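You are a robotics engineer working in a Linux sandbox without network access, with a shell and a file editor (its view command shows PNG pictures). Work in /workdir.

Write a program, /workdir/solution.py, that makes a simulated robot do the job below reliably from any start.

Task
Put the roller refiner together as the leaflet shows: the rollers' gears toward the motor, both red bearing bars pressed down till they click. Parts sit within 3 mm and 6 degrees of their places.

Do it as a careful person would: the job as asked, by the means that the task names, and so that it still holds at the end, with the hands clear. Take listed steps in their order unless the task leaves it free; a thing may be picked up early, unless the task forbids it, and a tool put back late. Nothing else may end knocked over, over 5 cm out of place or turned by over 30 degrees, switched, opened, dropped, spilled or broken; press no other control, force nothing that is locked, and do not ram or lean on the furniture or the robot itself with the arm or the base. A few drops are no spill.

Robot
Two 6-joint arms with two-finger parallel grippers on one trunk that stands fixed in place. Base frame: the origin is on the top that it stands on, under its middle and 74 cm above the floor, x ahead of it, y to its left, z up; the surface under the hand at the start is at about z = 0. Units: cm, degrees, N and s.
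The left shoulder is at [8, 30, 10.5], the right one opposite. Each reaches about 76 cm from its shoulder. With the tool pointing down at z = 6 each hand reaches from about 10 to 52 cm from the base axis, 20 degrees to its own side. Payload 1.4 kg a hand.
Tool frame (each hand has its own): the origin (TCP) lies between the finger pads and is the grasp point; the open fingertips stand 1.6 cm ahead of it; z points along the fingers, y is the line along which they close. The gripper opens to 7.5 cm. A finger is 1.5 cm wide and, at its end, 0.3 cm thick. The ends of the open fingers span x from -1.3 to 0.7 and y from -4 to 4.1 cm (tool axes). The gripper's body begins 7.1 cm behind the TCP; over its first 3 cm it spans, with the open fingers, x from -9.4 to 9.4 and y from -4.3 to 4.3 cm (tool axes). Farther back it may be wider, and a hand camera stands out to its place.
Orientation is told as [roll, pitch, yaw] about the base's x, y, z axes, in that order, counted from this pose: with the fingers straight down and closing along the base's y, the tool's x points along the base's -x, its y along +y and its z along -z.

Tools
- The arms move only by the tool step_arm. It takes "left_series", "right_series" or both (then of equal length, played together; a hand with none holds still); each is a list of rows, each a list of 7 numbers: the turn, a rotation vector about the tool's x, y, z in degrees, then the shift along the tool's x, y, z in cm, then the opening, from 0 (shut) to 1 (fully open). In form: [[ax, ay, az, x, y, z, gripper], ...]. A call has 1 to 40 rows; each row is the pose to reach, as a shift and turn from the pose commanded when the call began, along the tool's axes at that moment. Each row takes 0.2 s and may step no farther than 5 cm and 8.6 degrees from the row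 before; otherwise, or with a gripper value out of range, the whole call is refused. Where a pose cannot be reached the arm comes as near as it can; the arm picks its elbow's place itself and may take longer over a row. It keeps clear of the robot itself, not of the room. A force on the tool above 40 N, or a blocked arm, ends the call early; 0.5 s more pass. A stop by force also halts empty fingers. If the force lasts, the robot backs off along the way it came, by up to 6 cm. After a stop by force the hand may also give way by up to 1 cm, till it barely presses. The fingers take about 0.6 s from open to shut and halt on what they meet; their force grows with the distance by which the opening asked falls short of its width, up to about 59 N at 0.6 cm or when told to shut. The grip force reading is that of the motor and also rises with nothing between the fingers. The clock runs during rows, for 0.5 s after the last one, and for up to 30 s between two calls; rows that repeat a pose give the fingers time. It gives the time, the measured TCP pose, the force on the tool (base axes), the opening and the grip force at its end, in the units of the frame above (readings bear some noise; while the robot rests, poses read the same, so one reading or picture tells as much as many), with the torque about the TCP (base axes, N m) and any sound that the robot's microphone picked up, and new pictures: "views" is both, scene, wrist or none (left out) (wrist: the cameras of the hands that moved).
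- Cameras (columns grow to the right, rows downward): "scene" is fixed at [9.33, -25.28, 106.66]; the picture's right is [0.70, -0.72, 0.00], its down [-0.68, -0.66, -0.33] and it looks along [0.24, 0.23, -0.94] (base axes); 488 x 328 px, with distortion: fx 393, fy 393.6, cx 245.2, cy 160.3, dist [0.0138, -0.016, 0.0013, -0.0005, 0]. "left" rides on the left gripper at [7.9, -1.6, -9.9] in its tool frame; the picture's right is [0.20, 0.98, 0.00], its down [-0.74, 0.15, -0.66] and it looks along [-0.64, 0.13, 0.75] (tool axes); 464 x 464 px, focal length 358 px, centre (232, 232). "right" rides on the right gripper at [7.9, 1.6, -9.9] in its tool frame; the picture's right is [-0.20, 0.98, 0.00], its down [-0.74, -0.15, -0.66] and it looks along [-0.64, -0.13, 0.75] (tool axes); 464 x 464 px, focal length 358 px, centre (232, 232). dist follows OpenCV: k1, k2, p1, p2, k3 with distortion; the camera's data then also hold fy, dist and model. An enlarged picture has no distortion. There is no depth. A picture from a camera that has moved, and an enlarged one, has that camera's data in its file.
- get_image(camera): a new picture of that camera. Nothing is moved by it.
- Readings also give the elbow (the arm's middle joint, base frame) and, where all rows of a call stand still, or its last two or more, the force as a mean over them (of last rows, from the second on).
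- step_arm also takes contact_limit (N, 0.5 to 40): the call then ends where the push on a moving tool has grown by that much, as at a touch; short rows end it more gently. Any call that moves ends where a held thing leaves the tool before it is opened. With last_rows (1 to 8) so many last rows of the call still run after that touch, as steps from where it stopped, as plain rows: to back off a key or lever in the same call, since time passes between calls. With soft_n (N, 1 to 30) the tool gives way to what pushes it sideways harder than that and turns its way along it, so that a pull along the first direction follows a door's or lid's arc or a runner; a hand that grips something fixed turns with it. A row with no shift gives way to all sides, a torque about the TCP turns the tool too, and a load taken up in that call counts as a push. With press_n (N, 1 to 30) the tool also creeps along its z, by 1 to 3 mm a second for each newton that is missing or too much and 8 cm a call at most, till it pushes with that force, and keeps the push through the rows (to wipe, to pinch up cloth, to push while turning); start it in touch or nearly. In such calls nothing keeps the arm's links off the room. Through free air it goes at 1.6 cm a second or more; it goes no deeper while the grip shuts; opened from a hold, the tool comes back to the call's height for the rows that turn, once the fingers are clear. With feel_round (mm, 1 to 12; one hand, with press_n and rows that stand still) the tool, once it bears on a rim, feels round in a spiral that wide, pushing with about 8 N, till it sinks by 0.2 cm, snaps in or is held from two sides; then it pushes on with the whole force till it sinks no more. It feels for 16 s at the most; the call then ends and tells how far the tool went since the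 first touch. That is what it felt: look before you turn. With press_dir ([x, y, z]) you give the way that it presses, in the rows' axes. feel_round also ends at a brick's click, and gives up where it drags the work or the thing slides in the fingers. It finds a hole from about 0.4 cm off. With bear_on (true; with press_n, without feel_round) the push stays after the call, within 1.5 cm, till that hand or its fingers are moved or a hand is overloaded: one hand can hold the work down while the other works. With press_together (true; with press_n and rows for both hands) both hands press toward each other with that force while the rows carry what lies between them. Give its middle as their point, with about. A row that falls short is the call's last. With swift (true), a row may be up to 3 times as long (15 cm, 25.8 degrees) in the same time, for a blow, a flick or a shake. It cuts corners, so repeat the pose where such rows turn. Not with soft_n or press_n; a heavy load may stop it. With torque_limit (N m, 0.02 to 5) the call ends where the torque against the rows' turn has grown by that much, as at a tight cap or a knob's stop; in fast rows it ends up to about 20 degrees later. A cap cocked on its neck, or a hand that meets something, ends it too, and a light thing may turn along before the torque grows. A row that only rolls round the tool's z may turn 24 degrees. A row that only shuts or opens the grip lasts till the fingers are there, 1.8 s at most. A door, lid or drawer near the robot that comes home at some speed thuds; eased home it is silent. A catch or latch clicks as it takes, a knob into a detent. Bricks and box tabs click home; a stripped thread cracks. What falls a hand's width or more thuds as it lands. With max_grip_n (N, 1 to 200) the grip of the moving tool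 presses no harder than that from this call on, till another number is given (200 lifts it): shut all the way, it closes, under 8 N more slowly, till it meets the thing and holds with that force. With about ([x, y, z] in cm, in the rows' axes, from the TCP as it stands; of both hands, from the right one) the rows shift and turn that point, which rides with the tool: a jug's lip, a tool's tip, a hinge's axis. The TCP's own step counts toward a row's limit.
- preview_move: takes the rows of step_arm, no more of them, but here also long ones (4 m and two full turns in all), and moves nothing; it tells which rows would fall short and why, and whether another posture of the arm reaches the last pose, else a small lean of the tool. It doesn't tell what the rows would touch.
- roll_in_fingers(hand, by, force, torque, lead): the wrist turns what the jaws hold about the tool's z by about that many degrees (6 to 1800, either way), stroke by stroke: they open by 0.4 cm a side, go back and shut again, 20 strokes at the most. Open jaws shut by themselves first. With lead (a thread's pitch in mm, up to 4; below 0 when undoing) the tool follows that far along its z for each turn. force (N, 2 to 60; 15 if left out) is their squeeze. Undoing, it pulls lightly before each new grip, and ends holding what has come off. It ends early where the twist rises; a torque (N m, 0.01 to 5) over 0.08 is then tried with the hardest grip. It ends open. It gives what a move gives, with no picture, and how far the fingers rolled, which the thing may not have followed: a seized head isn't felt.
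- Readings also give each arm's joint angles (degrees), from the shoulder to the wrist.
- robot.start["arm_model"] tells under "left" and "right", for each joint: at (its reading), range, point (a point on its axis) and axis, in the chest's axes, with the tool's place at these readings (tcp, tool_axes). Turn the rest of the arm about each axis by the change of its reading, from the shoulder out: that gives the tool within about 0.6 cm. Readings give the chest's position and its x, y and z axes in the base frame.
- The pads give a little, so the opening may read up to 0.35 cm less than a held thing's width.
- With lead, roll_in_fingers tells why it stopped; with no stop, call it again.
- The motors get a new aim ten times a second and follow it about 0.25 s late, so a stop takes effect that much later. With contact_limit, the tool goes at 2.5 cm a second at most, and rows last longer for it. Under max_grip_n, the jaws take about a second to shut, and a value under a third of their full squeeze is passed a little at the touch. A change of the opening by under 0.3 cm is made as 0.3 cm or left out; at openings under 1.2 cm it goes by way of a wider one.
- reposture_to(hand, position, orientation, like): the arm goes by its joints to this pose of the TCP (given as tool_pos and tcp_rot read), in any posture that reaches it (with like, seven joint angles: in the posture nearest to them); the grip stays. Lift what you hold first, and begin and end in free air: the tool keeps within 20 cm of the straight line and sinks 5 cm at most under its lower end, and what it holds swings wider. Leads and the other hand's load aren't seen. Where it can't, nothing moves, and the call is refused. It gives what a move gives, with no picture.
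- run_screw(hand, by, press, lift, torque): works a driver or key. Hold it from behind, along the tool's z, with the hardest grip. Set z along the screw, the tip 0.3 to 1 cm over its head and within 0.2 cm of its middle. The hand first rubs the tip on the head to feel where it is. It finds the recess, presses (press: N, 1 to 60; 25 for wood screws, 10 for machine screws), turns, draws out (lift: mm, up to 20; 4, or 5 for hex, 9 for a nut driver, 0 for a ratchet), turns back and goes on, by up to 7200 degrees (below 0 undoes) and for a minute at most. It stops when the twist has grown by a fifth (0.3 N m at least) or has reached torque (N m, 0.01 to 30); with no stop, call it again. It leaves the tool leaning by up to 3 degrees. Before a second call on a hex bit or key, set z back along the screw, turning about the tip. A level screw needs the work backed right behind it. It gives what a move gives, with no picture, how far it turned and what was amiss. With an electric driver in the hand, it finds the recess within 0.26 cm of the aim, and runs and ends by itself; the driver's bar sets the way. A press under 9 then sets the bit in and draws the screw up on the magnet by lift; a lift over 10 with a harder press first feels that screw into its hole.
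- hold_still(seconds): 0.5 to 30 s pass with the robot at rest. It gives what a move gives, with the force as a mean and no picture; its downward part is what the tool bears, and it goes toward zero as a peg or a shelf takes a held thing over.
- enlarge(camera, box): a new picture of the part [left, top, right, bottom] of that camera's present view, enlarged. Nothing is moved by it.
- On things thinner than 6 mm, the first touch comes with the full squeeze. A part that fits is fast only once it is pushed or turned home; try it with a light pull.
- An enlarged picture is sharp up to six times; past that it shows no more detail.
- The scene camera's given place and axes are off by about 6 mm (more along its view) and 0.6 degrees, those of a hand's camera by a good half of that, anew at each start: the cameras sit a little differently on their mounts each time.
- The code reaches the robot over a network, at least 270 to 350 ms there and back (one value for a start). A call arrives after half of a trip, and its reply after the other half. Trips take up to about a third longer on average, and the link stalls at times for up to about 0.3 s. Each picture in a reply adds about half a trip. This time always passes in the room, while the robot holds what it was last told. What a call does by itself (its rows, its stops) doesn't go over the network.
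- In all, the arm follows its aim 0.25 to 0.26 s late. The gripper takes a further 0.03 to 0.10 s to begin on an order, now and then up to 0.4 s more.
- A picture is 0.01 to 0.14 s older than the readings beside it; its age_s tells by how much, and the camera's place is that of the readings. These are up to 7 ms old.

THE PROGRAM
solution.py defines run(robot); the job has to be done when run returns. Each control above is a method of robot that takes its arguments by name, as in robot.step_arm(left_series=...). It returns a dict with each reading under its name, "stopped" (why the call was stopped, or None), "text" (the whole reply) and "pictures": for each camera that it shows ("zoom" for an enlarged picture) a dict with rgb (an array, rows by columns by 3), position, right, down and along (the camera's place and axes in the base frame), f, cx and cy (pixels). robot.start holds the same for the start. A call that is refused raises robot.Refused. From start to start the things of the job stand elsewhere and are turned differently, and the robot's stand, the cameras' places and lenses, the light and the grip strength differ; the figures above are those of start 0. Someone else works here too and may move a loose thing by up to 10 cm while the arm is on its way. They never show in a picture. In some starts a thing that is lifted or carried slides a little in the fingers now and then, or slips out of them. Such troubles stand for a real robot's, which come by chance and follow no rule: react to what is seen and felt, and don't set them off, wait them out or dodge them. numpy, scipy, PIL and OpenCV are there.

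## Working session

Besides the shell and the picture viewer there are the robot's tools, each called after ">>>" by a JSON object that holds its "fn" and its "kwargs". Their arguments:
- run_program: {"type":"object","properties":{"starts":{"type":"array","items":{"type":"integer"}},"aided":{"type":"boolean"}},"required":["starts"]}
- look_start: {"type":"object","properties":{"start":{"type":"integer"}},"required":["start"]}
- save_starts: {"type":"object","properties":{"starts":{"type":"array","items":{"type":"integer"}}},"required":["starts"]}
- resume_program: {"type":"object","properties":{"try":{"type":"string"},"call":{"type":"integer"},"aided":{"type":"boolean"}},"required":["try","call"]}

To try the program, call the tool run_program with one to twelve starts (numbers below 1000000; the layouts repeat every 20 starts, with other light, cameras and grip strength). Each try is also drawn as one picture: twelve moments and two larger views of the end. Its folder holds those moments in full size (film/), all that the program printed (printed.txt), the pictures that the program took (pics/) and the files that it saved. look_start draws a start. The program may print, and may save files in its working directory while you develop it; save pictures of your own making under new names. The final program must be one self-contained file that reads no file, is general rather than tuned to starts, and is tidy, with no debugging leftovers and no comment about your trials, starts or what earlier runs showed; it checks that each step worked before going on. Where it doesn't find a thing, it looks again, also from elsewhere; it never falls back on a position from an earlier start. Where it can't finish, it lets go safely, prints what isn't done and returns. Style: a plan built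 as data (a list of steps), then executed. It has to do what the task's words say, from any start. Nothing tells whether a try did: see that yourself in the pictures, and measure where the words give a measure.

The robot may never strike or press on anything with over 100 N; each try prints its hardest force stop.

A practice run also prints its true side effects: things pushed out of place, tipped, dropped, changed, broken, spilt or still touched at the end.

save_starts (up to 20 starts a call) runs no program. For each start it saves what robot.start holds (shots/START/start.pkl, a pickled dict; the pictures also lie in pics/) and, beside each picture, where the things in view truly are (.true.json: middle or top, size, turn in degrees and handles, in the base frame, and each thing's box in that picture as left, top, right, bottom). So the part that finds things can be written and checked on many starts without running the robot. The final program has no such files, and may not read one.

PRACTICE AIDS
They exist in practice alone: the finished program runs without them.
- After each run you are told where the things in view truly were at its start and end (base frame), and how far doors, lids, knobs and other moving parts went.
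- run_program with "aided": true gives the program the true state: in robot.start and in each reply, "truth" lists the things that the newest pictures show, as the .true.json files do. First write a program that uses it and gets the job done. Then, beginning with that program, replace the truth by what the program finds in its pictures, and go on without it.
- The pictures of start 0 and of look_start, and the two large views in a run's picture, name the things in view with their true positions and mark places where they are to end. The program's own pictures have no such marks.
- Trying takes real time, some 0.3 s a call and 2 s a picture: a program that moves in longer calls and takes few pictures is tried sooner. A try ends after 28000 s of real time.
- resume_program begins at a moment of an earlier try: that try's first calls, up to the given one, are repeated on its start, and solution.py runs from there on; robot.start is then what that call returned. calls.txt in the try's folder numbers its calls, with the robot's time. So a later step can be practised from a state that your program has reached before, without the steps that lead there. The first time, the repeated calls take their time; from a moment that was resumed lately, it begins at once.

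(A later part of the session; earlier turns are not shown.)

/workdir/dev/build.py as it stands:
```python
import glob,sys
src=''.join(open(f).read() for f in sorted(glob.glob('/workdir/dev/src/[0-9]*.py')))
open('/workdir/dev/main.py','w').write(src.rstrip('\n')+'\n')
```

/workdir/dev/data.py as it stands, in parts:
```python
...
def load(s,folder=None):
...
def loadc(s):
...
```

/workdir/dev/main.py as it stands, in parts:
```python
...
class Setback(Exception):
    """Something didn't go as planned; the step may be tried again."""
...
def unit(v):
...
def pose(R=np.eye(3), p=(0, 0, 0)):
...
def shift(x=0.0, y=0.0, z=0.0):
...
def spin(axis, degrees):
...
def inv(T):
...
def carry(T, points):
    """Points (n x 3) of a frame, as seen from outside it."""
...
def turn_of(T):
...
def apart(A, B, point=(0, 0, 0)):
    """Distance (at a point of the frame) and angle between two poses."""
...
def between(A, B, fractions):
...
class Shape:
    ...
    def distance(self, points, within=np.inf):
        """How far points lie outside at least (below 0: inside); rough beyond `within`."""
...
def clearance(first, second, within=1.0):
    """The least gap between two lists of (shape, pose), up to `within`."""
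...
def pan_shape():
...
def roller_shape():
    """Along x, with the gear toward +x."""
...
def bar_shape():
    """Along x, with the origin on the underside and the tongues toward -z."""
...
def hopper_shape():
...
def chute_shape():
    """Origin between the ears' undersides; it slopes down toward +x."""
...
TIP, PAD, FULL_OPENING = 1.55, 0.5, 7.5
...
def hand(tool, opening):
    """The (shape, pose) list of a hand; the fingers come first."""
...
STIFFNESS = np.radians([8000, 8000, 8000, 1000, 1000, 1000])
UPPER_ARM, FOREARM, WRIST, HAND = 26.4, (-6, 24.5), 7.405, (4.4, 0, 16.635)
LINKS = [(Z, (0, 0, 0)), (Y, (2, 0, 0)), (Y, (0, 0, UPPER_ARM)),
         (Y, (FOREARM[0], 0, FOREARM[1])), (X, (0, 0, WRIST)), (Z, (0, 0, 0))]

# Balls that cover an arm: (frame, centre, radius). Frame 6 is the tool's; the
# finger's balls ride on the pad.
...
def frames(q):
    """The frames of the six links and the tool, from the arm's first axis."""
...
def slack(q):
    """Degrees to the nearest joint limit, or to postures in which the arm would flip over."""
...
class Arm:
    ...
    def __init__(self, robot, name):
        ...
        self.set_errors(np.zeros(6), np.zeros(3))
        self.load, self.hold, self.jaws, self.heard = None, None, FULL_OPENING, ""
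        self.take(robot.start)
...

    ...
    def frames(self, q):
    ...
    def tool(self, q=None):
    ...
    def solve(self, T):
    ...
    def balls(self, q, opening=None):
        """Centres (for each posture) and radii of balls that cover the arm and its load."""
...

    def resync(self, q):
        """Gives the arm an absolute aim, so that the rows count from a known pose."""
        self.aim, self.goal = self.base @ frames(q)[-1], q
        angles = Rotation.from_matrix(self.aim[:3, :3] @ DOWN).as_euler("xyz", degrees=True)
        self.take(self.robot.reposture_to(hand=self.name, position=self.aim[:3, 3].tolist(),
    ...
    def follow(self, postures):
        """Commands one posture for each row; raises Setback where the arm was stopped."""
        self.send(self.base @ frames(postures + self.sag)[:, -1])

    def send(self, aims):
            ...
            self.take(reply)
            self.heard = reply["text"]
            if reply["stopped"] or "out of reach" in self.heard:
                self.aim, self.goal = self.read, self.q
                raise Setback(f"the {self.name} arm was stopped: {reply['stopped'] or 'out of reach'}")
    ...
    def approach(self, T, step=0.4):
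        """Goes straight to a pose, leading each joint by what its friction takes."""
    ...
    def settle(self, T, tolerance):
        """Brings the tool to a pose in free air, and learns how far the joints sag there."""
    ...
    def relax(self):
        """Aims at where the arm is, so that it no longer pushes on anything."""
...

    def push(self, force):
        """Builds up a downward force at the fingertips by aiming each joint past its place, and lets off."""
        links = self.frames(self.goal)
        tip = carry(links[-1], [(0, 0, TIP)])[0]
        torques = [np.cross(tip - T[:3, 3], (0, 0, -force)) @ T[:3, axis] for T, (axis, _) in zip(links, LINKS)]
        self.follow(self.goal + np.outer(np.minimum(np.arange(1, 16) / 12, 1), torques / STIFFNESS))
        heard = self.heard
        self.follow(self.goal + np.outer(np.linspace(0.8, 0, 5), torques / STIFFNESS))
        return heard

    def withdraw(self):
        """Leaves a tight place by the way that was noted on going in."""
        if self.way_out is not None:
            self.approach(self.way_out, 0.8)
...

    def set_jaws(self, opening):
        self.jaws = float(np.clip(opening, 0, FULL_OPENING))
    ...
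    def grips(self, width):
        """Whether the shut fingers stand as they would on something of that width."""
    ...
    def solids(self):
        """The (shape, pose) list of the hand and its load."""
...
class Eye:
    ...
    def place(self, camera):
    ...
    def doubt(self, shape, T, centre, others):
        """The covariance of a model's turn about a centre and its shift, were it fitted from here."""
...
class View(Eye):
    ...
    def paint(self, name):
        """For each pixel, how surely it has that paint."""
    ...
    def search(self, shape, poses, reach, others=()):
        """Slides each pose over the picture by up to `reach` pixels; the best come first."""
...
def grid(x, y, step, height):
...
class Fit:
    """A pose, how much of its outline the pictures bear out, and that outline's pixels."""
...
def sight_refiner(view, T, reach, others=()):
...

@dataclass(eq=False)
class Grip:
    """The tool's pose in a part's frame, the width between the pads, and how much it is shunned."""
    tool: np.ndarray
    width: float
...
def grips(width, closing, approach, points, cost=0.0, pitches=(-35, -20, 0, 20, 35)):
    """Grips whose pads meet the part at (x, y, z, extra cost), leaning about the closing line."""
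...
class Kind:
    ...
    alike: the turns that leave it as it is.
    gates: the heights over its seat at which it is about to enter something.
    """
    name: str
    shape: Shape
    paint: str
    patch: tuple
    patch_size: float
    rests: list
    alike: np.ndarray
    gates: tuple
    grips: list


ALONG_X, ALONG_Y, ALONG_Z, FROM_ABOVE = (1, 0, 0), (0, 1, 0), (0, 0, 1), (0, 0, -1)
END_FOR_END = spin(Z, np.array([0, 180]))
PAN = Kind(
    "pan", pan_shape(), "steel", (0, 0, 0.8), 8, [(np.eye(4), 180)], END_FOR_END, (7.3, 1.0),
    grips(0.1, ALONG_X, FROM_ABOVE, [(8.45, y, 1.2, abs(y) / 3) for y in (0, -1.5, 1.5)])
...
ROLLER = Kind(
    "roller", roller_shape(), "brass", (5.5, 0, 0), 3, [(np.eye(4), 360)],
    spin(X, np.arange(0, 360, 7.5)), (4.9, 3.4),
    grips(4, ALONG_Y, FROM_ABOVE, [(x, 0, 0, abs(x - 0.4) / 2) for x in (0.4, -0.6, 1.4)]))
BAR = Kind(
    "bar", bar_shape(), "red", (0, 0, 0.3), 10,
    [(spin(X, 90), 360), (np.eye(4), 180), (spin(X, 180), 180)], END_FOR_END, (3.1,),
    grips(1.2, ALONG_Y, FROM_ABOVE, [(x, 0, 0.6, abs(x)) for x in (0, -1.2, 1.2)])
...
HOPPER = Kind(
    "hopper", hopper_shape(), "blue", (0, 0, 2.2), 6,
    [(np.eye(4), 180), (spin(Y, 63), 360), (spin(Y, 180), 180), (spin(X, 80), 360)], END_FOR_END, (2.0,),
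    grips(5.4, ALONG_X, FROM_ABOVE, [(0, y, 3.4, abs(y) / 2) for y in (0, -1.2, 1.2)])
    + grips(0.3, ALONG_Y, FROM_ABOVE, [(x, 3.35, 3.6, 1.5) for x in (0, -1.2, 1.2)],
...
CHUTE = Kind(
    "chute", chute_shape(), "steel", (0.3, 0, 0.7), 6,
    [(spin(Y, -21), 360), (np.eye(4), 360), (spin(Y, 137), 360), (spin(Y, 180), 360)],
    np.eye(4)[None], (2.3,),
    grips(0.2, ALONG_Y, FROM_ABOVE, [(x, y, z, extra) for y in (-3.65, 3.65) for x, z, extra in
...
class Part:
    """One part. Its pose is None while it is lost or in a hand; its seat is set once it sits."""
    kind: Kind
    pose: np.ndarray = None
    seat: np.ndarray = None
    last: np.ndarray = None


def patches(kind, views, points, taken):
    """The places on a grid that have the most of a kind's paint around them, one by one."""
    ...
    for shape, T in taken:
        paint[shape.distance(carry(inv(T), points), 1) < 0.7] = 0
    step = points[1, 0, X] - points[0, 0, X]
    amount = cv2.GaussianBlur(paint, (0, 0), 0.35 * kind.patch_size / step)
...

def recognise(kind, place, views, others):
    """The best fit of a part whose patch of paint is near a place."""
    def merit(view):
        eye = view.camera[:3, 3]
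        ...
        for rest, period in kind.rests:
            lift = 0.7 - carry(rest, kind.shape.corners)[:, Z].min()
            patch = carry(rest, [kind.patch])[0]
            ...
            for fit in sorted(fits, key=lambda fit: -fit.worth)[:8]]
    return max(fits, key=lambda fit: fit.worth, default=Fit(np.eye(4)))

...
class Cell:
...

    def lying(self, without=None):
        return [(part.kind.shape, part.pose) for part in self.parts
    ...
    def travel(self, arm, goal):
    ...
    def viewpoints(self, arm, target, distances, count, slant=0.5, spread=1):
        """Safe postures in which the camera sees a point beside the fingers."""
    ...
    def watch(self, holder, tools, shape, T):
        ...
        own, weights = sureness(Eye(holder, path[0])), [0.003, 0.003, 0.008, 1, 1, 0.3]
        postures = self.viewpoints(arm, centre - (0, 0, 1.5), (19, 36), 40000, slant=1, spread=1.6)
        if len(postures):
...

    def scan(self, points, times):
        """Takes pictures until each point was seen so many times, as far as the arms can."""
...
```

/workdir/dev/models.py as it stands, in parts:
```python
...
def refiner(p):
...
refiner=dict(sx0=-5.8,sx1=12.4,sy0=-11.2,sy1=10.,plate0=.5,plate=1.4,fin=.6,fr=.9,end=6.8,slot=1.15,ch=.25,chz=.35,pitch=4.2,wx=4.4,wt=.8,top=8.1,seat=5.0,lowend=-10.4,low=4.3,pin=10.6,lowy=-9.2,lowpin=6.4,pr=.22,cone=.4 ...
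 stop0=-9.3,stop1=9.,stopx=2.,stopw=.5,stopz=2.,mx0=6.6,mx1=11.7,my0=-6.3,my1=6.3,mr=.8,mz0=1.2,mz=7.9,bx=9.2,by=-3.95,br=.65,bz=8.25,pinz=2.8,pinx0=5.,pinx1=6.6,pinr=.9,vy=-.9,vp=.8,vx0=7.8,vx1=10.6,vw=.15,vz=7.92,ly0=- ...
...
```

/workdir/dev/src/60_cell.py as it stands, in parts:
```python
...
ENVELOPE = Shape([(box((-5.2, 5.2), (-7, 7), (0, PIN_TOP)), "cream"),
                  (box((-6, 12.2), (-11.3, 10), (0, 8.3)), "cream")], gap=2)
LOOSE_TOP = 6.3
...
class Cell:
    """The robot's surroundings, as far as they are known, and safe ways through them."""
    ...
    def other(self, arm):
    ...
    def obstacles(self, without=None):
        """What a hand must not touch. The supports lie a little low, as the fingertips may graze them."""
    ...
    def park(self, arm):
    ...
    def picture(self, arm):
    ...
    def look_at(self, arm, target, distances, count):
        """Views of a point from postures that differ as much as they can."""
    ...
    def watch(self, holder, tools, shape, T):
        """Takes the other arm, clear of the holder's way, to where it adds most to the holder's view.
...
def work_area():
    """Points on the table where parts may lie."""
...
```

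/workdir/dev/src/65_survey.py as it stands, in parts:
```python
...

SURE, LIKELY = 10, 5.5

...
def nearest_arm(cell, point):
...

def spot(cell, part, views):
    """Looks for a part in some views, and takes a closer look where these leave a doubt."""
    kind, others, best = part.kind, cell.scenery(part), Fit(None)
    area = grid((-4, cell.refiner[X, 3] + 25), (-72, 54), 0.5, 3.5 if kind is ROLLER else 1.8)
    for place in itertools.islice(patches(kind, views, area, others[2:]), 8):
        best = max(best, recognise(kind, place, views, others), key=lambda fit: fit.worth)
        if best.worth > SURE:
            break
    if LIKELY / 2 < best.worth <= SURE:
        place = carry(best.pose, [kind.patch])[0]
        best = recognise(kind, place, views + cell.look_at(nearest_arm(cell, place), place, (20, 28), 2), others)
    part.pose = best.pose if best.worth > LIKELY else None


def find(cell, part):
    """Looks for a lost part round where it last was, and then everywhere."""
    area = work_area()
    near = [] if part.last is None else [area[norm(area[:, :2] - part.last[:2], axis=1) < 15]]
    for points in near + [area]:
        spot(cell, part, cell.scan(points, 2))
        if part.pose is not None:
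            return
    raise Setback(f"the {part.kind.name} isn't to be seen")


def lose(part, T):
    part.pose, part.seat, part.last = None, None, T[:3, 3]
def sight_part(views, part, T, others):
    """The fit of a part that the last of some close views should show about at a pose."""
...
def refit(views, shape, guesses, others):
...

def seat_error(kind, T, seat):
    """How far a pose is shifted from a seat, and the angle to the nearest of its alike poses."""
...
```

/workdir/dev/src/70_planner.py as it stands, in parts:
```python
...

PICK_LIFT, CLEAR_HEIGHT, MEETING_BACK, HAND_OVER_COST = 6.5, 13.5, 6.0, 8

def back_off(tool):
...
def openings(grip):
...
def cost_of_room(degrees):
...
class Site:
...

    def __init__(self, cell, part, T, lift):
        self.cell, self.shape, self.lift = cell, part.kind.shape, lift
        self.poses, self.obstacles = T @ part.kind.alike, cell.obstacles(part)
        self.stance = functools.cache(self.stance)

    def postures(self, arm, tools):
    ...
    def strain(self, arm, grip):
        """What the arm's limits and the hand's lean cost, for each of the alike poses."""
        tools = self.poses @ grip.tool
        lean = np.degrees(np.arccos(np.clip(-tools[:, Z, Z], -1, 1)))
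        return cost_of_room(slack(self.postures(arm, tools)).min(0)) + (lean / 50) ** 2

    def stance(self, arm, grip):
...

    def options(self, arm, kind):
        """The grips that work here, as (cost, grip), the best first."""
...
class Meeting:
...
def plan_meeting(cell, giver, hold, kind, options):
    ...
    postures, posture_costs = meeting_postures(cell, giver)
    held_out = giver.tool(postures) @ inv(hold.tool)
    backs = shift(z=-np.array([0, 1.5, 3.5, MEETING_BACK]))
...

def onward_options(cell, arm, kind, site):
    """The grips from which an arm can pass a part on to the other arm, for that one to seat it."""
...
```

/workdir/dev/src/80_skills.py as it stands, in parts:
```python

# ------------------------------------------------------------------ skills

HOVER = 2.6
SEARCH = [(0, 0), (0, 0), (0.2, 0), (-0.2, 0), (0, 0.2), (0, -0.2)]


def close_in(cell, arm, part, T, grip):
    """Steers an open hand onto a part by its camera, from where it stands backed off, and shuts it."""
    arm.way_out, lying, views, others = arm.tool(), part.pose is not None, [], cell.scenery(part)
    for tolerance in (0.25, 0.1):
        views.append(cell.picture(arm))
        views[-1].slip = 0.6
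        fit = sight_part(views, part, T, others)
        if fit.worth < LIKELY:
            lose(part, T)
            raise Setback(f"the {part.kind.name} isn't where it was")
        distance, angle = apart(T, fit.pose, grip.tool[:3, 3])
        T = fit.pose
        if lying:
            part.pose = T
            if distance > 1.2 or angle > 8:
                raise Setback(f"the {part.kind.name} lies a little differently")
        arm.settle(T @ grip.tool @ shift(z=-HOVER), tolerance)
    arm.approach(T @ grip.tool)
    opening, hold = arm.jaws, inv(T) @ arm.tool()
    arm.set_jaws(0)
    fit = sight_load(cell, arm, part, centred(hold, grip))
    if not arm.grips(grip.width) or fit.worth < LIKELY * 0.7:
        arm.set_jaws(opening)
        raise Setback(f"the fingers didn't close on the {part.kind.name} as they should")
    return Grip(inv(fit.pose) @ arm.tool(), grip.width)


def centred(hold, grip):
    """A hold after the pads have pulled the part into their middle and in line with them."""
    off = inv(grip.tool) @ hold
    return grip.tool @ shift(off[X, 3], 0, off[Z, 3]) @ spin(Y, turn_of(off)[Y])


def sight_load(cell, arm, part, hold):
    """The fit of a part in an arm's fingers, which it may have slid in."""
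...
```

```bash
cd /workdir; cp -r dev/src dev/src_ctx5; python3 - <<'E'
import re
def sub(f,a,b,n=1):
    p='/workdir/dev/src/'+f;s=open(p).read();assert s.count(a)>=1,(f,a);assert n==0 or s.count(a)==n,(f,a,s.count(a));open(p,'w').write(s.replace(a,b))
# ---- arm
sub('30_arm.py','''         (Y, (FOREARM[0], 0, FOREARM[1])), (X, (0, 0, WRIST)), (Z, (0, 0, 0))]
''','''         (Y, (FOREARM[0], 0, FOREARM[1])), (X, (0, 0, WRIST)), (Z, (0, 0, 0))]
AXES = np.eye(3)[[axis for axis, _ in LINKS]]
''')
sub('30_arm.py','''    def resync(self, q):
        """Gives the arm an absolute aim, so that the rows count from a known pose."""
        self.aim, self.goal = self.base @ frames(q)[-1], q
''','''    def bearing(self, postures, point, force):
        """How far past postures the joints must aim for a point of the tool to bear down with a force."""
        links = self.frames(postures)
        levers = carry(links[..., -1, :, :], [point]) - links[..., :-1, :3, 3]
        axes = (links[..., :-1, :3, :3] @ AXES[..., None])[..., 0]
        return (np.cross(levers, (0, 0, -force)) * axes).sum(-1) / STIFFNESS

    def aims(self, postures):
        """What to command for postures, so that the soft joints bear the load there."""
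        if self.load:
            middle = carry(inv(self.hold.tool), [self.load.kind.shape.middle])[0]
            postures = postures + self.bearing(postures, middle, -self.load.kind.weight)
        return self.base @ frames(postures + self.sag)[..., -1, :, :]

    def resync(self, q):
        """Gives the arm an absolute aim, so that the rows count from a known pose."""
        self.aim, self.goal = self.aims(q), q
''')
sub('30_arm.py','''        self.send(self.base @ frames(postures + self.sag)[:, -1])
''','''        self.send(self.aims(np.array(postures)))
''')
sub('30_arm.py','''            self.heard = reply["text"]
            if reply["stopped"] or "out of reach" in self.heard:
''','''            self.clicks += any(line.startswith("heard") and ("snap" in line or "click" in line)
                               for line in reply["text"].splitlines())
            if reply["stopped"] or "out of reach" in reply["text"]:
''')
sub('30_arm.py','self.load, self.hold, self.jaws, self.heard = None, None, FULL_OPENING, ""','self.load, self.hold, self.jaws, self.clicks = None, None, FULL_OPENING, 0')
s=open('/workdir/dev/src/30_arm.py').read()
a=s.index('    def push(self');b=s.index('    def set_jaws')
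s=s[:a]+'''    def push(self, force):
        """Builds up a downward force at the fingertips, and lets off again."""
        share = np.r_[np.minimum(np.arange(1, 16) / 12, 1), np.linspace(0.8, 0, 5)]
        self.follow(self.goal + np.outer(share, self.bearing(self.goal, (0, 0, TIP), force)))

    def withdraw(self):
        """Leaves a tight place by the way that was noted on going in, as far as the joints allow."""
        if self.way_out is not None:
            way = between(self.tool(self.goal), self.way_out, np.linspace(0, 1, 11))
            self.approach(way[np.cumprod(slack(self.solve(way[1:])) > -1).sum()], 0.8)
            self.way_out = None

'''+s[b:]
open('/workdir/dev/src/30_arm.py','w').write(s)
# ---- parts
sub('55_parts.py','''    gates: the heights over its seat at which it is about to enter something.
    """
    name: str
    shape: Shape
''','''    gates: the heights over its seat at which it is about to enter something.
    play: how far beside and above its seat it may be seen and still count as in it.
    """
    name: str
    shape: Shape
    weight: float
''')
sub('55_parts.py','''    gates: tuple
''','''    gates: tuple
    play: tuple
''')
sub('55_parts.py','"pan", pan_shape(), "steel", (0, 0, 0.8), 8, [(np.eye(4), 180)], END_FOR_END, (7.3, 1.0),','"pan", pan_shape(), 1.4, "steel", (0, 0, 0.8), 8, [(np.eye(4), 180)], END_FOR_END, (7.3, 1.0), (0.2, 0.35),')
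sub('55_parts.py','"roller", roller_shape(), "brass"','"roller", roller_shape(), 4.2, "brass"')
sub('55_parts.py','(4.9, 3.4),','(4.9, 3.4), (0.35, 0.35),')
sub('55_parts.py','"bar", bar_shape(), "red"','"bar", bar_shape(), 0.3, "red"')
sub('55_parts.py','END_FOR_END, (3.1,),','END_FOR_END, (3.1,), (0.35, 0.9),')
sub('55_parts.py','"hopper", hopper_shape(), "blue"','"hopper", hopper_shape(), 0.5, "blue"')
sub('55_parts.py',''' (spin(X, 80), 360)], END_FOR_END, (2.0,),''',''' (spin(X, 80), 360)],
    END_FOR_END, (2.0,), (0.35, 0.3),''')
sub('55_parts.py','"chute", chute_shape(), "steel"','"chute", chute_shape(), 1.0, "steel"')
sub('55_parts.py','np.eye(4)[None], (2.3,),','np.eye(4)[None], (2.3,), (0.35, 0.3),')
sub('55_parts.py','''

@dataclass(eq=False)
class Part:''','''
# Shut fingertips just over the middle of a bar.
PRESSES = [grip for closing in (ALONG_X, ALONG_Y) for grip in grips(0, closing, FROM_ABOVE, [(0, 0, 2.2, 0)])]


@dataclass(eq=False)
class Part:''')
sub('55_parts.py','''    """One part. Its pose is None while it is lost or in a hand; its seat is set once it sits."""''','''    """One part. Its pose is None while it is lost or in a hand; its seat is set once it sits.

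    last: where it was when it got lost; tries: how often it was offered up since it was picked.
    """''')
sub('55_parts.py','''    last: np.ndarray = None
''','''    last: np.ndarray = None
    tries: int = 0
''')
sub('55_parts.py','''        paint[shape.distance(carry(inv(T), points), 1) < 0.7] = 0
''','''        level = points * (1, 1, 0) + carry(T, [shape.middle]) * (0, 0, 1)
        paint[shape.distance(carry(inv(T), level), 1) < 0.7] = 0
''')
sub('55_parts.py','''def recognise(kind, place, views, others):
    """The best fit of a part whose patch of paint is near a place."""
''','''def recognise(kind, place, floor, views, others):
    """The best fit of a part that rests at about a height, with its patch of paint near a place."""
    def is_new(fit):
        return all(apart(fit.pose, T, shape.middle)[0] > 1 for shape, T in others if shape is kind.shape)

''')
sub('55_parts.py','lift = 0.7 - carry','lift = floor - carry')
sub('55_parts.py','return max(fits, key=lambda fit: fit.worth, default=Fit(np.eye(4)))','return max(filter(is_new, fits), key=lambda fit: fit.worth, default=Fit(np.eye(4)))')
# ---- cell
s=open('/workdir/dev/src/60_cell.py').read()
a=s.index('        postures = self.viewpoints(arm, centre - (0, 0, 1.5)');b=s.index('    def scan(')
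s=s[:a]+'''        others, other_radii = holder.balls(path)
        for count, margin in ((40000, 4), (150000, 3)):
            postures = self.viewpoints(arm, centre - (0, 0, 1.5), (19, 36), count, slant=1, spread=1.6)
            centres, radii = arm.balls(postures)
            free = [(cdist(own_balls, others.reshape(-1, 3)) - np.tile(other_radii, len(path))
                     - radii[:, None]).min() > margin for own_balls in centres]
            for q in sorted(postures[np.array(free, bool)][:120], key=cost)[:6]:
                with contextlib.suppress(NoWay):
                    self.travel(arm, q)
                    return [arm]
        return []

'''+s[b:]
s=s.replace('''    def lying(self, without=None):''','''    def holder(self):
        return next((arm for arm in self.arms if arm.load), None)

    def lying(self, without=None):''')
open('/workdir/dev/src/60_cell.py','w').write(s)
E
./py -c "
import main as m,numpy as np
from data import *
c,V,C,t=loadc(2);a=c.arms[0];print([x.shape for x in a.balls(np.zeros((0,6)))]); print(a.bearing(a.q,(0,0,1),1),a.bearing(np.array([a.q]*2),(0,0,1),1))"
```

```text
[(0, 35, 3), (35,)]
[ 0.    0.17  0.25  0.78  0.   -0.  ] [[ 0.    0.17  0.25  0.78  0.   -0.  ]
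 [ 0.    0.17  0.25  0.78  0.   -0.  ]]
```

```bash
cd /workdir; python3 - <<'E'
def sub(f,a,b,n=1):
    p='/workdir/dev/src/'+f;s=open(p).read();assert s.count(a)>=1,(f,a);assert n==0 or s.count(a)==n,(f,a,s.count(a));open(p,'w').write(s.replace(a,b))
def cut(f,a,b,new):
    p='/workdir/dev/src/'+f;s=open(p).read();i=s.index(a);j=s.index(b,i) if b else len(s);open(p,'w').write(s[:i]+new+s[j:])
sub('65_survey.py','SURE, LIKELY = 10, 5.5','SURE, LIKELY, FAINT = 10, 5.5, 4')
cut('65_survey.py','def spot(','def find(','''def spot(cell, part, views):
    """Looks for a part on the table and on the refiner; takes a closer look where the views leave a doubt."""
    def candidates(area, floor, count):
        return [(place, floor) for place in itertools.islice(patches(kind, views, area, others[2:]), count)]

    kind, others, best, found = part.kind, cell.scenery(part), Fit(None), None
    table = grid((-4, cell.refiner[X, 3] + 25), (-72, 54), 0.5, 3.5 if kind is ROLLER else 1.8)
    on_top = grid(*(cell.refiner[:2, 3:] + (-16, 16)), 0.5, WALL_TOP + 2)
    for candidate in candidates(table, 0.7, 8) + candidates(on_top, WALL_TOP + 0.7, 2):
        fit = recognise(kind, *candidate, views, others)
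        if fit.worth > best.worth:
            best, found = fit, candidate
        if best.worth > SURE:
            break
    if LIKELY / 2 < best.worth <= SURE:
        place = carry(best.pose, [kind.patch])[0]
        views = views + cell.look_at(nearest_arm(cell, place), place, (20, 28), 2)
        best = recognise(kind, place, found[1], views, others)
    part.pose = best.pose if best.worth > LIKELY else None


''')
cut('65_survey.py','def find(','def lose(','''def find(cell, part):
    """Looks for a lost part round where it last was, and then everywhere."""
    area = work_area()
    near = [] if part.last is None else [area[norm(area[:, :2] - part.last[:2], axis=1) < 15]]
    for points in near + [area]:
        if part.pose is None and len(points):
            spot(cell, part, cell.scan(points, 2))


''')
cut('65_survey.py','def seat_error(',None,'''def slid(view, part, hold):
    """The poses that best suit a held part in its own hand's view, had it slid between the pads."""
    pad = shift(z=TIP - PAD)
    x, z, pitch = box(np.linspace(-1.4, 1.4, 5), np.linspace(0, 2.1, 4), np.arange(-24, 25, 4)).T
    poses = view.tool @ pad @ spin(Y, pitch) @ shift(x, 0, z) @ inv(hold @ pad)
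    return [T for _, T in view.search(part.kind.shape, poses, 12)[:3]]


def seat_error(kind, T, seat):
    """How far a pose is beside and off the height of a seat, and the angle to the nearest alike pose."""
    error = np.subtract(*carry(np.array([T, seat]), [kind.shape.middle])[:, 0])
    return np.array([norm(error[:2]), abs(error[Z]), apart(seat @ kind.alike, T)[1].min()])


def is_in(kind, T, seat):
    return (seat_error(kind, T, seat) < (*kind.play, 4.5)).all()


def anchored(cell, views):
    """The views that show the refiner, with their cameras placed by it."""
    result, loads = [], [load for arm in cell.arms for load in arm.solids()[4:]]
    for view in views:
        fit = sight_refiner(view, cell.refiner, 25, cell.lying() + loads)
        if fit.worth > LIKELY:
            view.place(cell.refiner @ inv(fit.pose) @ view.camera)
            view.slip = 0.4
            result.append(view)
    return result


def gauge(cell, part, views, guesses):
    """The fit of a part on or over the refiner, from poses that are unsure along the first view."""
    if not views:
        return Fit(guesses[0])
    ray = unit(guesses[-1][:3, 3] - views[0].camera[:3, 3])
    guesses = guesses + [shift(*depth * ray) @ guesses[-1] for depth in (-0.5, 0.5)]
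    return refit(views, part.kind.shape, guesses, cell.scenery(part))


def sits(cell, part, seat, eyes=()):
    """Whether a part that lies about at a seat is in it. Where there is a doubt, more views decide."""
    goal, views = cell.refiner @ seat, anchored(cell, map(cell.picture, eyes))
    middle = carry(goal, [part.kind.shape.middle])[0]
    for arm in (None, nearest_arm(cell, middle), cell.other(nearest_arm(cell, middle))):
        if arm:
            views += anchored(cell, cell.look_at(arm, middle, (20, 28), 2))
        fit = gauge(cell, part, views, [part.pose])
        if len(views) > 1 and fit.worth > FAINT and is_in(part.kind, fit.pose, goal):
            part.pose, part.seat = goal, seat
            return True
    lose(part, goal)
    if fit.worth > LIKELY:
        part.pose = fit.pose
    return False
''')
# planner
sub('70_planner.py','PICK_LIFT, CLEAR_HEIGHT, MEETING_BACK, HAND_OVER_COST = 6.5, 13.5, 6.0, 8','CLEAR_HEIGHT, MEETING_BACK, HAND_OVER_COST, SET_DOWN_COST = 13.5, 6.0, 8, 50')
sub('70_planner.py','''    def __init__(self, cell, part, T, lift):
        self.cell, self.shape, self.lift = cell, part.kind.shape, lift
        self.poses, self.obstacles = T @ part.kind.alike, cell.obstacles(part)
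        self.stance = functools.cache(self.stance)
''','''    def __init__(self, cell, part, T):
        self.cell, self.shape = cell, part.kind.shape
        self.poses, self.obstacles = T @ part.kind.alike, cell.obstacles(part)
        on_refiner = ENVELOPE.distance(carry(inv(cell.refiner) @ T, self.shape.points)).min() < 0
        clear = BOARD_TOP + PIN_TOP + 1.2 if on_refiner else LOOSE_TOP + 1.2
        self.lift = max(clear - carry(T, self.shape.corners)[:, Z].min(), 2)
        self.stance = functools.cache(self.stance)
''')
sub('70_planner.py','''        """What the arm's limits and the hand's lean cost, for each of the alike poses."""''','''        """What the arm's limits, the hand's lean and reaching over the part cost, for each alike pose."""''')
sub('70_planner.py','''        return cost_of_room(slack(self.postures(arm, tools)).min(0)) + (lean / 50) ** 2
''','''        beyond = np.maximum(arm.side * (self.poses - tools)[:, Y, 3] - 4, 0)
        return cost_of_room(slack(self.postures(arm, tools)).min(0)) + (lean / 50) ** 2 + beyond / 3
''')
cut('70_planner.py','    def options(self','@dataclass\nclass Meeting','''    def options(self, arm, grips):
        """The grips that work here, as (cost, grip), the best first."""
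        costs = [(grip.cost + self.cell.shunned[arm, grip] + self.stance(arm, grip).cost, grip) for grip in grips]
        return sorted((entry for entry in costs if entry[0] < np.inf), key=lambda entry: entry[0])


def seat_site(cell, part, seat):
    return Site(cell, part, shift(z=0.2) @ cell.refiner @ seat)


def free_site(cell, arm):
    """A free spot on the table or the board for an arm's load, near where both arms reach; or None."""
    part, shape, scenery = arm.load, arm.load.kind.shape, cell.scenery()
    spots = cell.random.uniform((12, -45, 0), (38, 45, 360), (1500, 3))
    for (x, y, yaw), (rest, _) in itertools.product(sorted(spots, key=lambda s: norm(s[:2] - (17, 0))), part.kind.rests):
        T = shift(x, y, -carry(rest, shape.corners)[:, Z].min()) @ spin(Z, yaw) @ rest
        if BOARD.distance(carry(inv(cell.refiner) @ T, shape.points)).min() < 0.5:
            T = shift(z=BOARD_TOP) @ T
        if clearance([(shape, T)], scenery[:1] + scenery[2:], 3) >= 3 and clearance([(shape, T)], scenery[1:2]) > 0.2:
            site = Site(cell, part, T)
            if site.stance(arm, arm.hold).cost < 12:
                return site
    return None


''')
cut('70_planner.py','def onward_options','@dataclass\nclass Pick','')
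sub('70_planner.py','''    held_out = giver''','''    posture_costs = posture_costs + cell.random.uniform(0, 0.3, len(postures))
    held_out = giver''')
cut('70_planner.py','@dataclass\nclass Pick',None,'''@dataclass
class Pick:
    cost: float = np.inf
    part: Part = None
    arm: Arm = None
    grip: Grip = None
    site: Site = None


def plan_pick(cell, part, seat):
    """The arm and grip with which to pick a part up: to seat it, else to pass it on, else to lay it elsewhere."""
    kind, lying, site, best = part.kind, Site(cell, part, part.pose), seat_site(cell, part, seat), Pick()
    pairs = [(grip.cost + cell.shunned[arm, grip], arm, grip) for arm in cell.arms for grip in kind.grips]
    bounds = [cost + lying.strain(arm, grip).min() + site.strain(arm, grip).min() for cost, arm, grip in pairs]
    for k in np.argsort(bounds):
        cost, arm, grip = pairs[k]
        if bounds[k] < best.cost and cost + site.stance(arm, grip).cost < best.cost:
            cost += site.stance(arm, grip).cost + lying.stance(arm, grip).cost
            if cost < best.cost:
                best = Pick(cost, part, arm, grip, lying)
    if best.cost > HAND_OVER_COST + 3:
        picks = [(cost + HAND_OVER_COST, arm, grip) for arm in cell.arms for cost, grip in lying.options(arm, kind.grips)]
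        for cost, arm, grip in sorted(picks, key=lambda entry: entry[0]):
            if cost + 2 < best.cost:
                options = site.options(cell.other(arm), kind.grips)
                cost += min(plan_meeting(cell, arm, grip, kind, options).cost, SET_DOWN_COST)
                if cost < best.cost:
                    best = Pick(cost, part, arm, grip, lying)
    return best
''')
open('/workdir/dev/src/80_skills.py','w').write('''

# ------------------------------------------------------------------ skills

HOVER = 2.6
SEARCH = [(0, 0), (0, 0), (0.2, 0), (-0.2, 0), (0, 0.2), (0, -0.2)]
CLICK_FORCES = (20, 27, 33)


def close_in(cell, arm, part, T, grip):
    """Steers an open hand onto a part by its camera, from where it stands backed off, and shuts it."""
    arm.way_out, lying, views, others = arm.tool(), part.pose is not None, [], cell.scenery(part)
    for tolerance in (0.25, 0.1):
        views.append(cell.picture(arm))
        views[-1].slip = 0.6
        fit = sight_part(views, part, T, others)
        if fit.worth < LIKELY:
            lose(part, T)
            raise Setback(f"the {part.kind.name} isn't where it was")
        distance, angle = apart(T, fit.pose, grip.tool[:3, 3])
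        T = fit.pose
        if lying:
            part.pose = T
            if distance > 1.2 or angle > 8:
                raise Setback(f"the {part.kind.name} lies a little differently")
        arm.settle(T @ grip.tool @ shift(z=-HOVER), tolerance)
    arm.approach(T @ grip.tool)
    opening, hold = arm.jaws, inv(T) @ arm.tool()
    arm.set_jaws(0)
    view = cell.picture(arm)
    fit = refit([view], part.kind.shape, [view.tool @ inv(centred(hold, grip))], others)
    if not arm.grips(grip.width) or fit.worth < FAINT:
        arm.set_jaws(opening)
        raise Setback(f"the fingers didn't close on the {part.kind.name} as they should")
    arm.load, arm.hold = part, Grip(inv(fit.pose) @ view.tool, grip.width)
    part.pose, part.seat, part.tries = None, None, 0


def centred(hold, grip):
    """A hold after the pads have pulled the part into their middle and in line with them."""
    off = inv(grip.tool) @ hold
    return grip.tool @ shift(off[X, 3], 0, off[Z, 3]) @ spin(Y, turn_of(off)[Y])


def check_hold(cell, arm):
    """Looks whether the load has slid in the fingers."""
    view, part = cell.picture(arm), arm.load
    if not arm.grips(arm.hold.width):
        raise Setback(f"the {part.kind.name} has slipped")
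    guesses = [view.tool @ inv(arm.hold.tool)] + slid(view, part, arm.hold.tool)
    fit = refit([view], part.kind.shape, guesses, cell.scenery())
    if fit.worth > FAINT:
        arm.hold = Grip(inv(fit.pose) @ view.tool, arm.hold.width)


def pick_up(cell, pick):
    part, arm, grip, stance = pick.part, pick.arm, pick.grip, pick.site.stance(pick.arm, pick.grip)
    cell.park(cell.other(arm))
    arm.jaws, part.pose = stance.opening, stance.pose
    cell.shunned[arm, grip] += 1
    cell.travel(arm, arm.solve(back_off(part.pose @ grip.tool)))
    close_in(cell, arm, part, part.pose, grip)
    cell.shunned[arm, grip] -= 1
    arm.way_out = shift(z=pick.site.lift) @ arm.tool()
    arm.withdraw()
    check_hold(cell, arm)


def hand_over(cell, giver, meeting):
    """Passes a part to the other hand."""
    part, taker, grip = giver.load, cell.other(giver), Grip(meeting.tool, meeting.grip.width)
    cell.park(taker)
    cell.shunned[taker, meeting.grip] += 1
    cell.travel(giver, meeting.posture)
    check_hold(cell, giver)
    T, taker.jaws = giver.tool() @ inv(giver.hold.tool), openings(grip)[0]
    cell.travel(taker, taker.solve(T @ grip.tool @ shift(z=-MEETING_BACK)))
    close_in(cell, taker, part, T, grip)
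    cell.shunned[taker, meeting.grip] -= 1
    giver.load, giver.way_out, taker.way_out = None, giver.tool() @ shift(z=-MEETING_BACK), None
    giver.relax()
    giver.set_jaws(openings(giver.hold)[0])
    giver.withdraw()
    cell.park(giver)
    check_hold(cell, taker)


class Insertion:
    """Lowers a held part onto its seat, gate by gate, as the cameras of both arms see it."""

    def __init__(self, cell, arm, site):
        self.cell, self.arm, self.part, self.kind, self.lift = cell, arm, arm.load, arm.load.kind, site.lift
        self.stance, self.hold = site.stance(arm, arm.hold), arm.hold.tool
        self.seat, self.eyes, self.worth = shift(z=-0.2) @ self.stance.pose, [arm], np.inf

    def tool_at(self, height, aside=(0, 0)):
        return shift(*aside, height) @ self.seat @ self.hold

    def measure(self):
        """The part's pose. The hold is reckoned from it, which takes in what the arm reads wrongly."""
        cell, arm = self.cell, self.arm
        views = anchored(cell, map(cell.picture, self.eyes))
        T, own = arm.tool() @ inv(self.hold), [view for view in views if view.arm is arm]
        fit = gauge(cell, self.part, views, [T] + [view.tool @ inv(arm.hold.tool) for view in own])
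        if own and fit.worth < 0.8 * self.worth:
            fit = gauge(cell, self.part, views, [fit.pose] + slid(own[0], self.part, arm.hold.tool)[::-1])
        if fit.worth < FAINT:
            if self.worth == np.inf:
                raise Setback(f"the {self.kind.name} isn't seen well over the refiner")
            return T
        self.hold, self.worth = inv(fit.pose) @ arm.tool(), fit.worth
        for view in own:
            arm.hold = Grip(inv(fit.pose) @ view.tool, arm.hold.width)
        if np.any(np.array(apart(T, fit.pose, self.hold[:3, 3])) > (1.2, 7)):
            raise Setback(f"the {self.kind.name} has slid in the fingers")
        return fit.pose

    def offsets(self, tool):
        """How far the part's corners are from where a pose of the tool would have them."""
        corners = carry(inv(self.hold), self.kind.shape.corners)
        return carry(self.arm.tool(), corners) - carry(tool, corners)

    def line_up(self, height, aside):
        for _ in range(3):
            self.measure()
            off = np.abs(self.offsets(self.tool_at(height, aside)) * (1, 1, 0.4)).max()
            if off > 0.1:
                self.arm.settle(self.tool_at(height, aside), 0.06)
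            if off < 0.4:
                return

    def lower(self, high, low, aside):
        """Goes down in short steps; tells whether nothing held the part up."""
        for height in np.linspace(high, low, int((high - low) / 1.1) + 2)[1:]:
            self.arm.approach(self.tool_at(height, aside))
            if self.offsets(self.tool_at(height))[:, Z].max() > 0.5:
                return False
        return True

    def run(self):
        cell, arm, gates = self.cell, self.arm, self.kind.gates
        cell.park(cell.other(arm))
        cell.travel(arm, arm.solve(self.tool_at(self.lift)))
        arm.settle(self.tool_at(self.lift), 0.3)
        way = [self.tool_at(gates[0]), self.tool_at(self.lift), self.tool_at(0), back_off(self.tool_at(0))]
        self.eyes += cell.watch(arm, np.array(way), self.kind.shape, shift(z=gates[0]) @ self.seat)
        heights = [self.lift, *gates, -0.3]
        for high, low in zip(heights, heights[1:]):
            for aside in SEARCH:
                self.line_up(high, aside)
                arm.way_out = self.tool_at(self.lift)
                free = self.lower(high, low, aside)
                if free if low > 0 else is_in(self.kind, self.measure(), self.seat):
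                    break
                arm.approach(self.tool_at(high))
            else:
                raise Setback(f"the {self.kind.name} doesn't go in")


def let_go(arm, T, opening):
    """Leaves the load at the pose where it rests, and backs out."""
    arm.load.pose, arm.load, arm.way_out = T, None, back_off(arm.tool())
    arm.relax()
    arm.set_jaws(opening)
    arm.withdraw()


def set_down(cell):
    """Lays what a hand holds on a free spot."""
    arm = cell.holder()
    if arm:
        site = free_site(cell, arm)
        if site is None:
            raise Setback(f"there is no free spot for the {arm.load.kind.name}")
        stance = site.stance(arm, arm.hold)
        cell.park(cell.other(arm))
        arm.way_out = None
        cell.travel(arm, arm.solve(shift(z=site.lift) @ stance.pose @ arm.hold.tool))
        check_hold(cell, arm)
        arm.way_out = arm.tool()
        arm.approach(shift(z=-0.2) @ stance.pose @ arm.hold.tool)
        let_go(arm, stance.pose, stance.opening)


def recover(cell):
    """Brings the arms into free air, and notes a part that has left the fingers."""
    for arm in cell.arms:
        if arm.load and arm.opening < max(arm.hold.width - 0.45, 0.08):
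            lose(arm.load, arm.tool() @ inv(arm.hold.tool))
            arm.load = None
        arm.relax()
        if not arm.load and arm.jaws == 0:
            arm.set_jaws(arm.opening + 1.5)
        arm.withdraw()
        arm.resync(arm.q)


def fetch(cell, parts, seat):
    """Picks up the one of some parts that is easiest to bring to a seat."""
    pick = min((plan_pick(cell, part, seat) for part in parts), key=lambda pick: pick.cost)
    if pick.arm is None:
        for part in parts:
            lose(part, part.pose)
        raise Setback(f"there is no way to grip the {parts[0].kind.name}")
    pick_up(cell, pick)


def seat_load(cell, seat):
    """Sets the held part into its seat, with the other hand if that one does it better."""
    arm = cell.holder()
    part, site, meeting = arm.load, seat_site(cell, arm.load, seat), Meeting()
    if site.stance(arm, arm.hold).cost > HAND_OVER_COST + 12:
        meeting = plan_meeting(cell, arm, arm.hold, part.kind, site.options(cell.other(arm), part.kind.grips))
    if meeting.cost < site.stance(arm, arm.hold).cost:
        hand_over(cell, arm, meeting)
        arm = cell.other(arm)
    part.tries += 1
    if site.stance(arm, arm.hold).pose is None or part.tries > 3:
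        set_down(cell)
        raise Setback(f"the {part.kind.name} needs a new grip")
    insertion = Insertion(cell, arm, site)
    insertion.run()
    let_go(arm, insertion.seat, insertion.stance.opening)
    if not sits(cell, part, seat, insertion.eyes):
        raise Setback(f"the {part.kind.name} doesn't sit right")


def fit_part(cell, kind, seat):
    """Gets a part of that kind into a seat, unless one is there already."""
    if cell.seated(seat):
        return
    if not cell.holder():
        parts = [part for part in cell.parts if part.kind is kind and part.seat is None]
        for part in parts:
            find(cell, part)
        parts = [part for part in parts if part.pose is not None]
        for part in parts:
            if (seat_error(kind, part.pose, cell.refiner @ seat) < (1, 1, 10)).all() and sits(cell, part, seat):
                return
        if not parts or any(part.pose is None for part in parts):
            raise Setback(f"the {kind.name} isn't to be seen")
        fetch(cell, parts, seat)
    seat_load(cell, seat)


def click_bar(cell, seat):
    """Presses on the middle of a bar with shut fingertips, harder each time, till it clicks."""
    fit_part(cell, BAR, seat)
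    bar = cell.seated(seat)
    site = Site(cell, bar, bar.pose)
    options = [(cost, arm, grip) for arm in cell.arms for cost, grip in site.options(arm, PRESSES)]
    if not options:
        raise Setback("there is no way to press the bar")
    _, arm, grip = min(options, key=lambda option: option[0])
    tool, clicks = site.stance(arm, grip).pose @ grip.tool, arm.clicks
    cell.shunned[arm, grip] += 1
    cell.park(cell.other(arm))
    arm.jaws = 0
    cell.travel(arm, arm.solve(back_off(tool)))
    arm.way_out = arm.tool()
    arm.settle(shift(z=0.5) @ tool, 0.2)
    for view in anchored(cell, [cell.picture(arm)]):
        tool = arm.tool() @ inv(view.tool) @ tool
    arm.settle(shift(z=0.3) @ tool, 0.1)
    arm.approach(shift(z=-0.7) @ tool)
    arm.relax()
    for force in CLICK_FORCES:
        if arm.clicks == clicks:
            arm.push(force)
    arm.withdraw()
    if not sits(cell, bar, seat, [arm]) or arm.clicks == clicks:
        raise Setback("the bar hasn't clicked home")
''')
sub('60_cell.py','''    def lying(self, without=None):''','''    def seated(self, seat):
        return next((part for part in self.parts if part.seat is seat), None)

    def lying(self, without=None):''')
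open('/workdir/dev/src/90_plan.py','w').write('''

def clear_hands(cell):
    for arm in cell.arms:
        cell.park(arm)


# -------------------------------------------------------------------- plan

ACROSS = spin(Z, 90)
BACK_BAR, FRONT_BAR = (shift(x=x, z=WALL_TOP) @ ACROSS for x in (WALL_X, -WALL_X))
PLAN = [
    ("look over the table", survey, ()),
    ("set the pan between the walls", fit_part, (PAN, shift(z=1.3) @ ACROSS)),
    ("lay a roller into the slots on the chute's side", fit_part, (ROLLER, shift(y=-SLOT_PITCH, z=5.6))),
    ("lay a roller into the middle slots", fit_part, (ROLLER, shift(z=5.6))),
    ("lay a roller into the last slots", fit_part, (ROLLER, shift(y=SLOT_PITCH, z=5.6))),
    ("set a bar on the motor's wall", fit_part, (BAR, BACK_BAR)),
    ("press that bar till it clicks", click_bar, (BACK_BAR,)),
    ("set a bar on the front wall", fit_part, (BAR, FRONT_BAR)),
    ("press that bar till it clicks", click_bar, (FRONT_BAR,)),
    ("set the hopper on the tall pins", fit_part, (HOPPER, shift(y=SLOT_PITCH / 2, z=7.75) @ ACROSS)),
    ("set the chute on the low pins", fit_part, (CHUTE, shift(y=-9.2, z=4.6) @ inv(ACROSS))),
    ("take the hands away", clear_hands, ()),
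]
ATTEMPTS = 10


def carry_out(cell, action, arguments):
    """Does a step, trying again after each setback; tells whether it is done."""
    for attempt in range(ATTEMPTS):
        try:
            if attempt:
                recover(cell)
            action(cell, *arguments)
            return True
        except (Setback, cell.robot.Refused) as setback:
            print("  setback:", setback)
    return False


def run(robot):
    cell = Cell(robot)
    for k, (text, action, arguments) in enumerate(PLAN):
        print("Step:", text)
        if not carry_out(cell, action, arguments):
            for action in (recover, set_down, clear_hands):
                carry_out(cell, action, ())
            print("Not done:", "; ".join(step[0] for step in PLAN[k:]))
            return
    print("The refiner is put together.")
''')
E
./py -c "import main"
```

```text
(no output)
```

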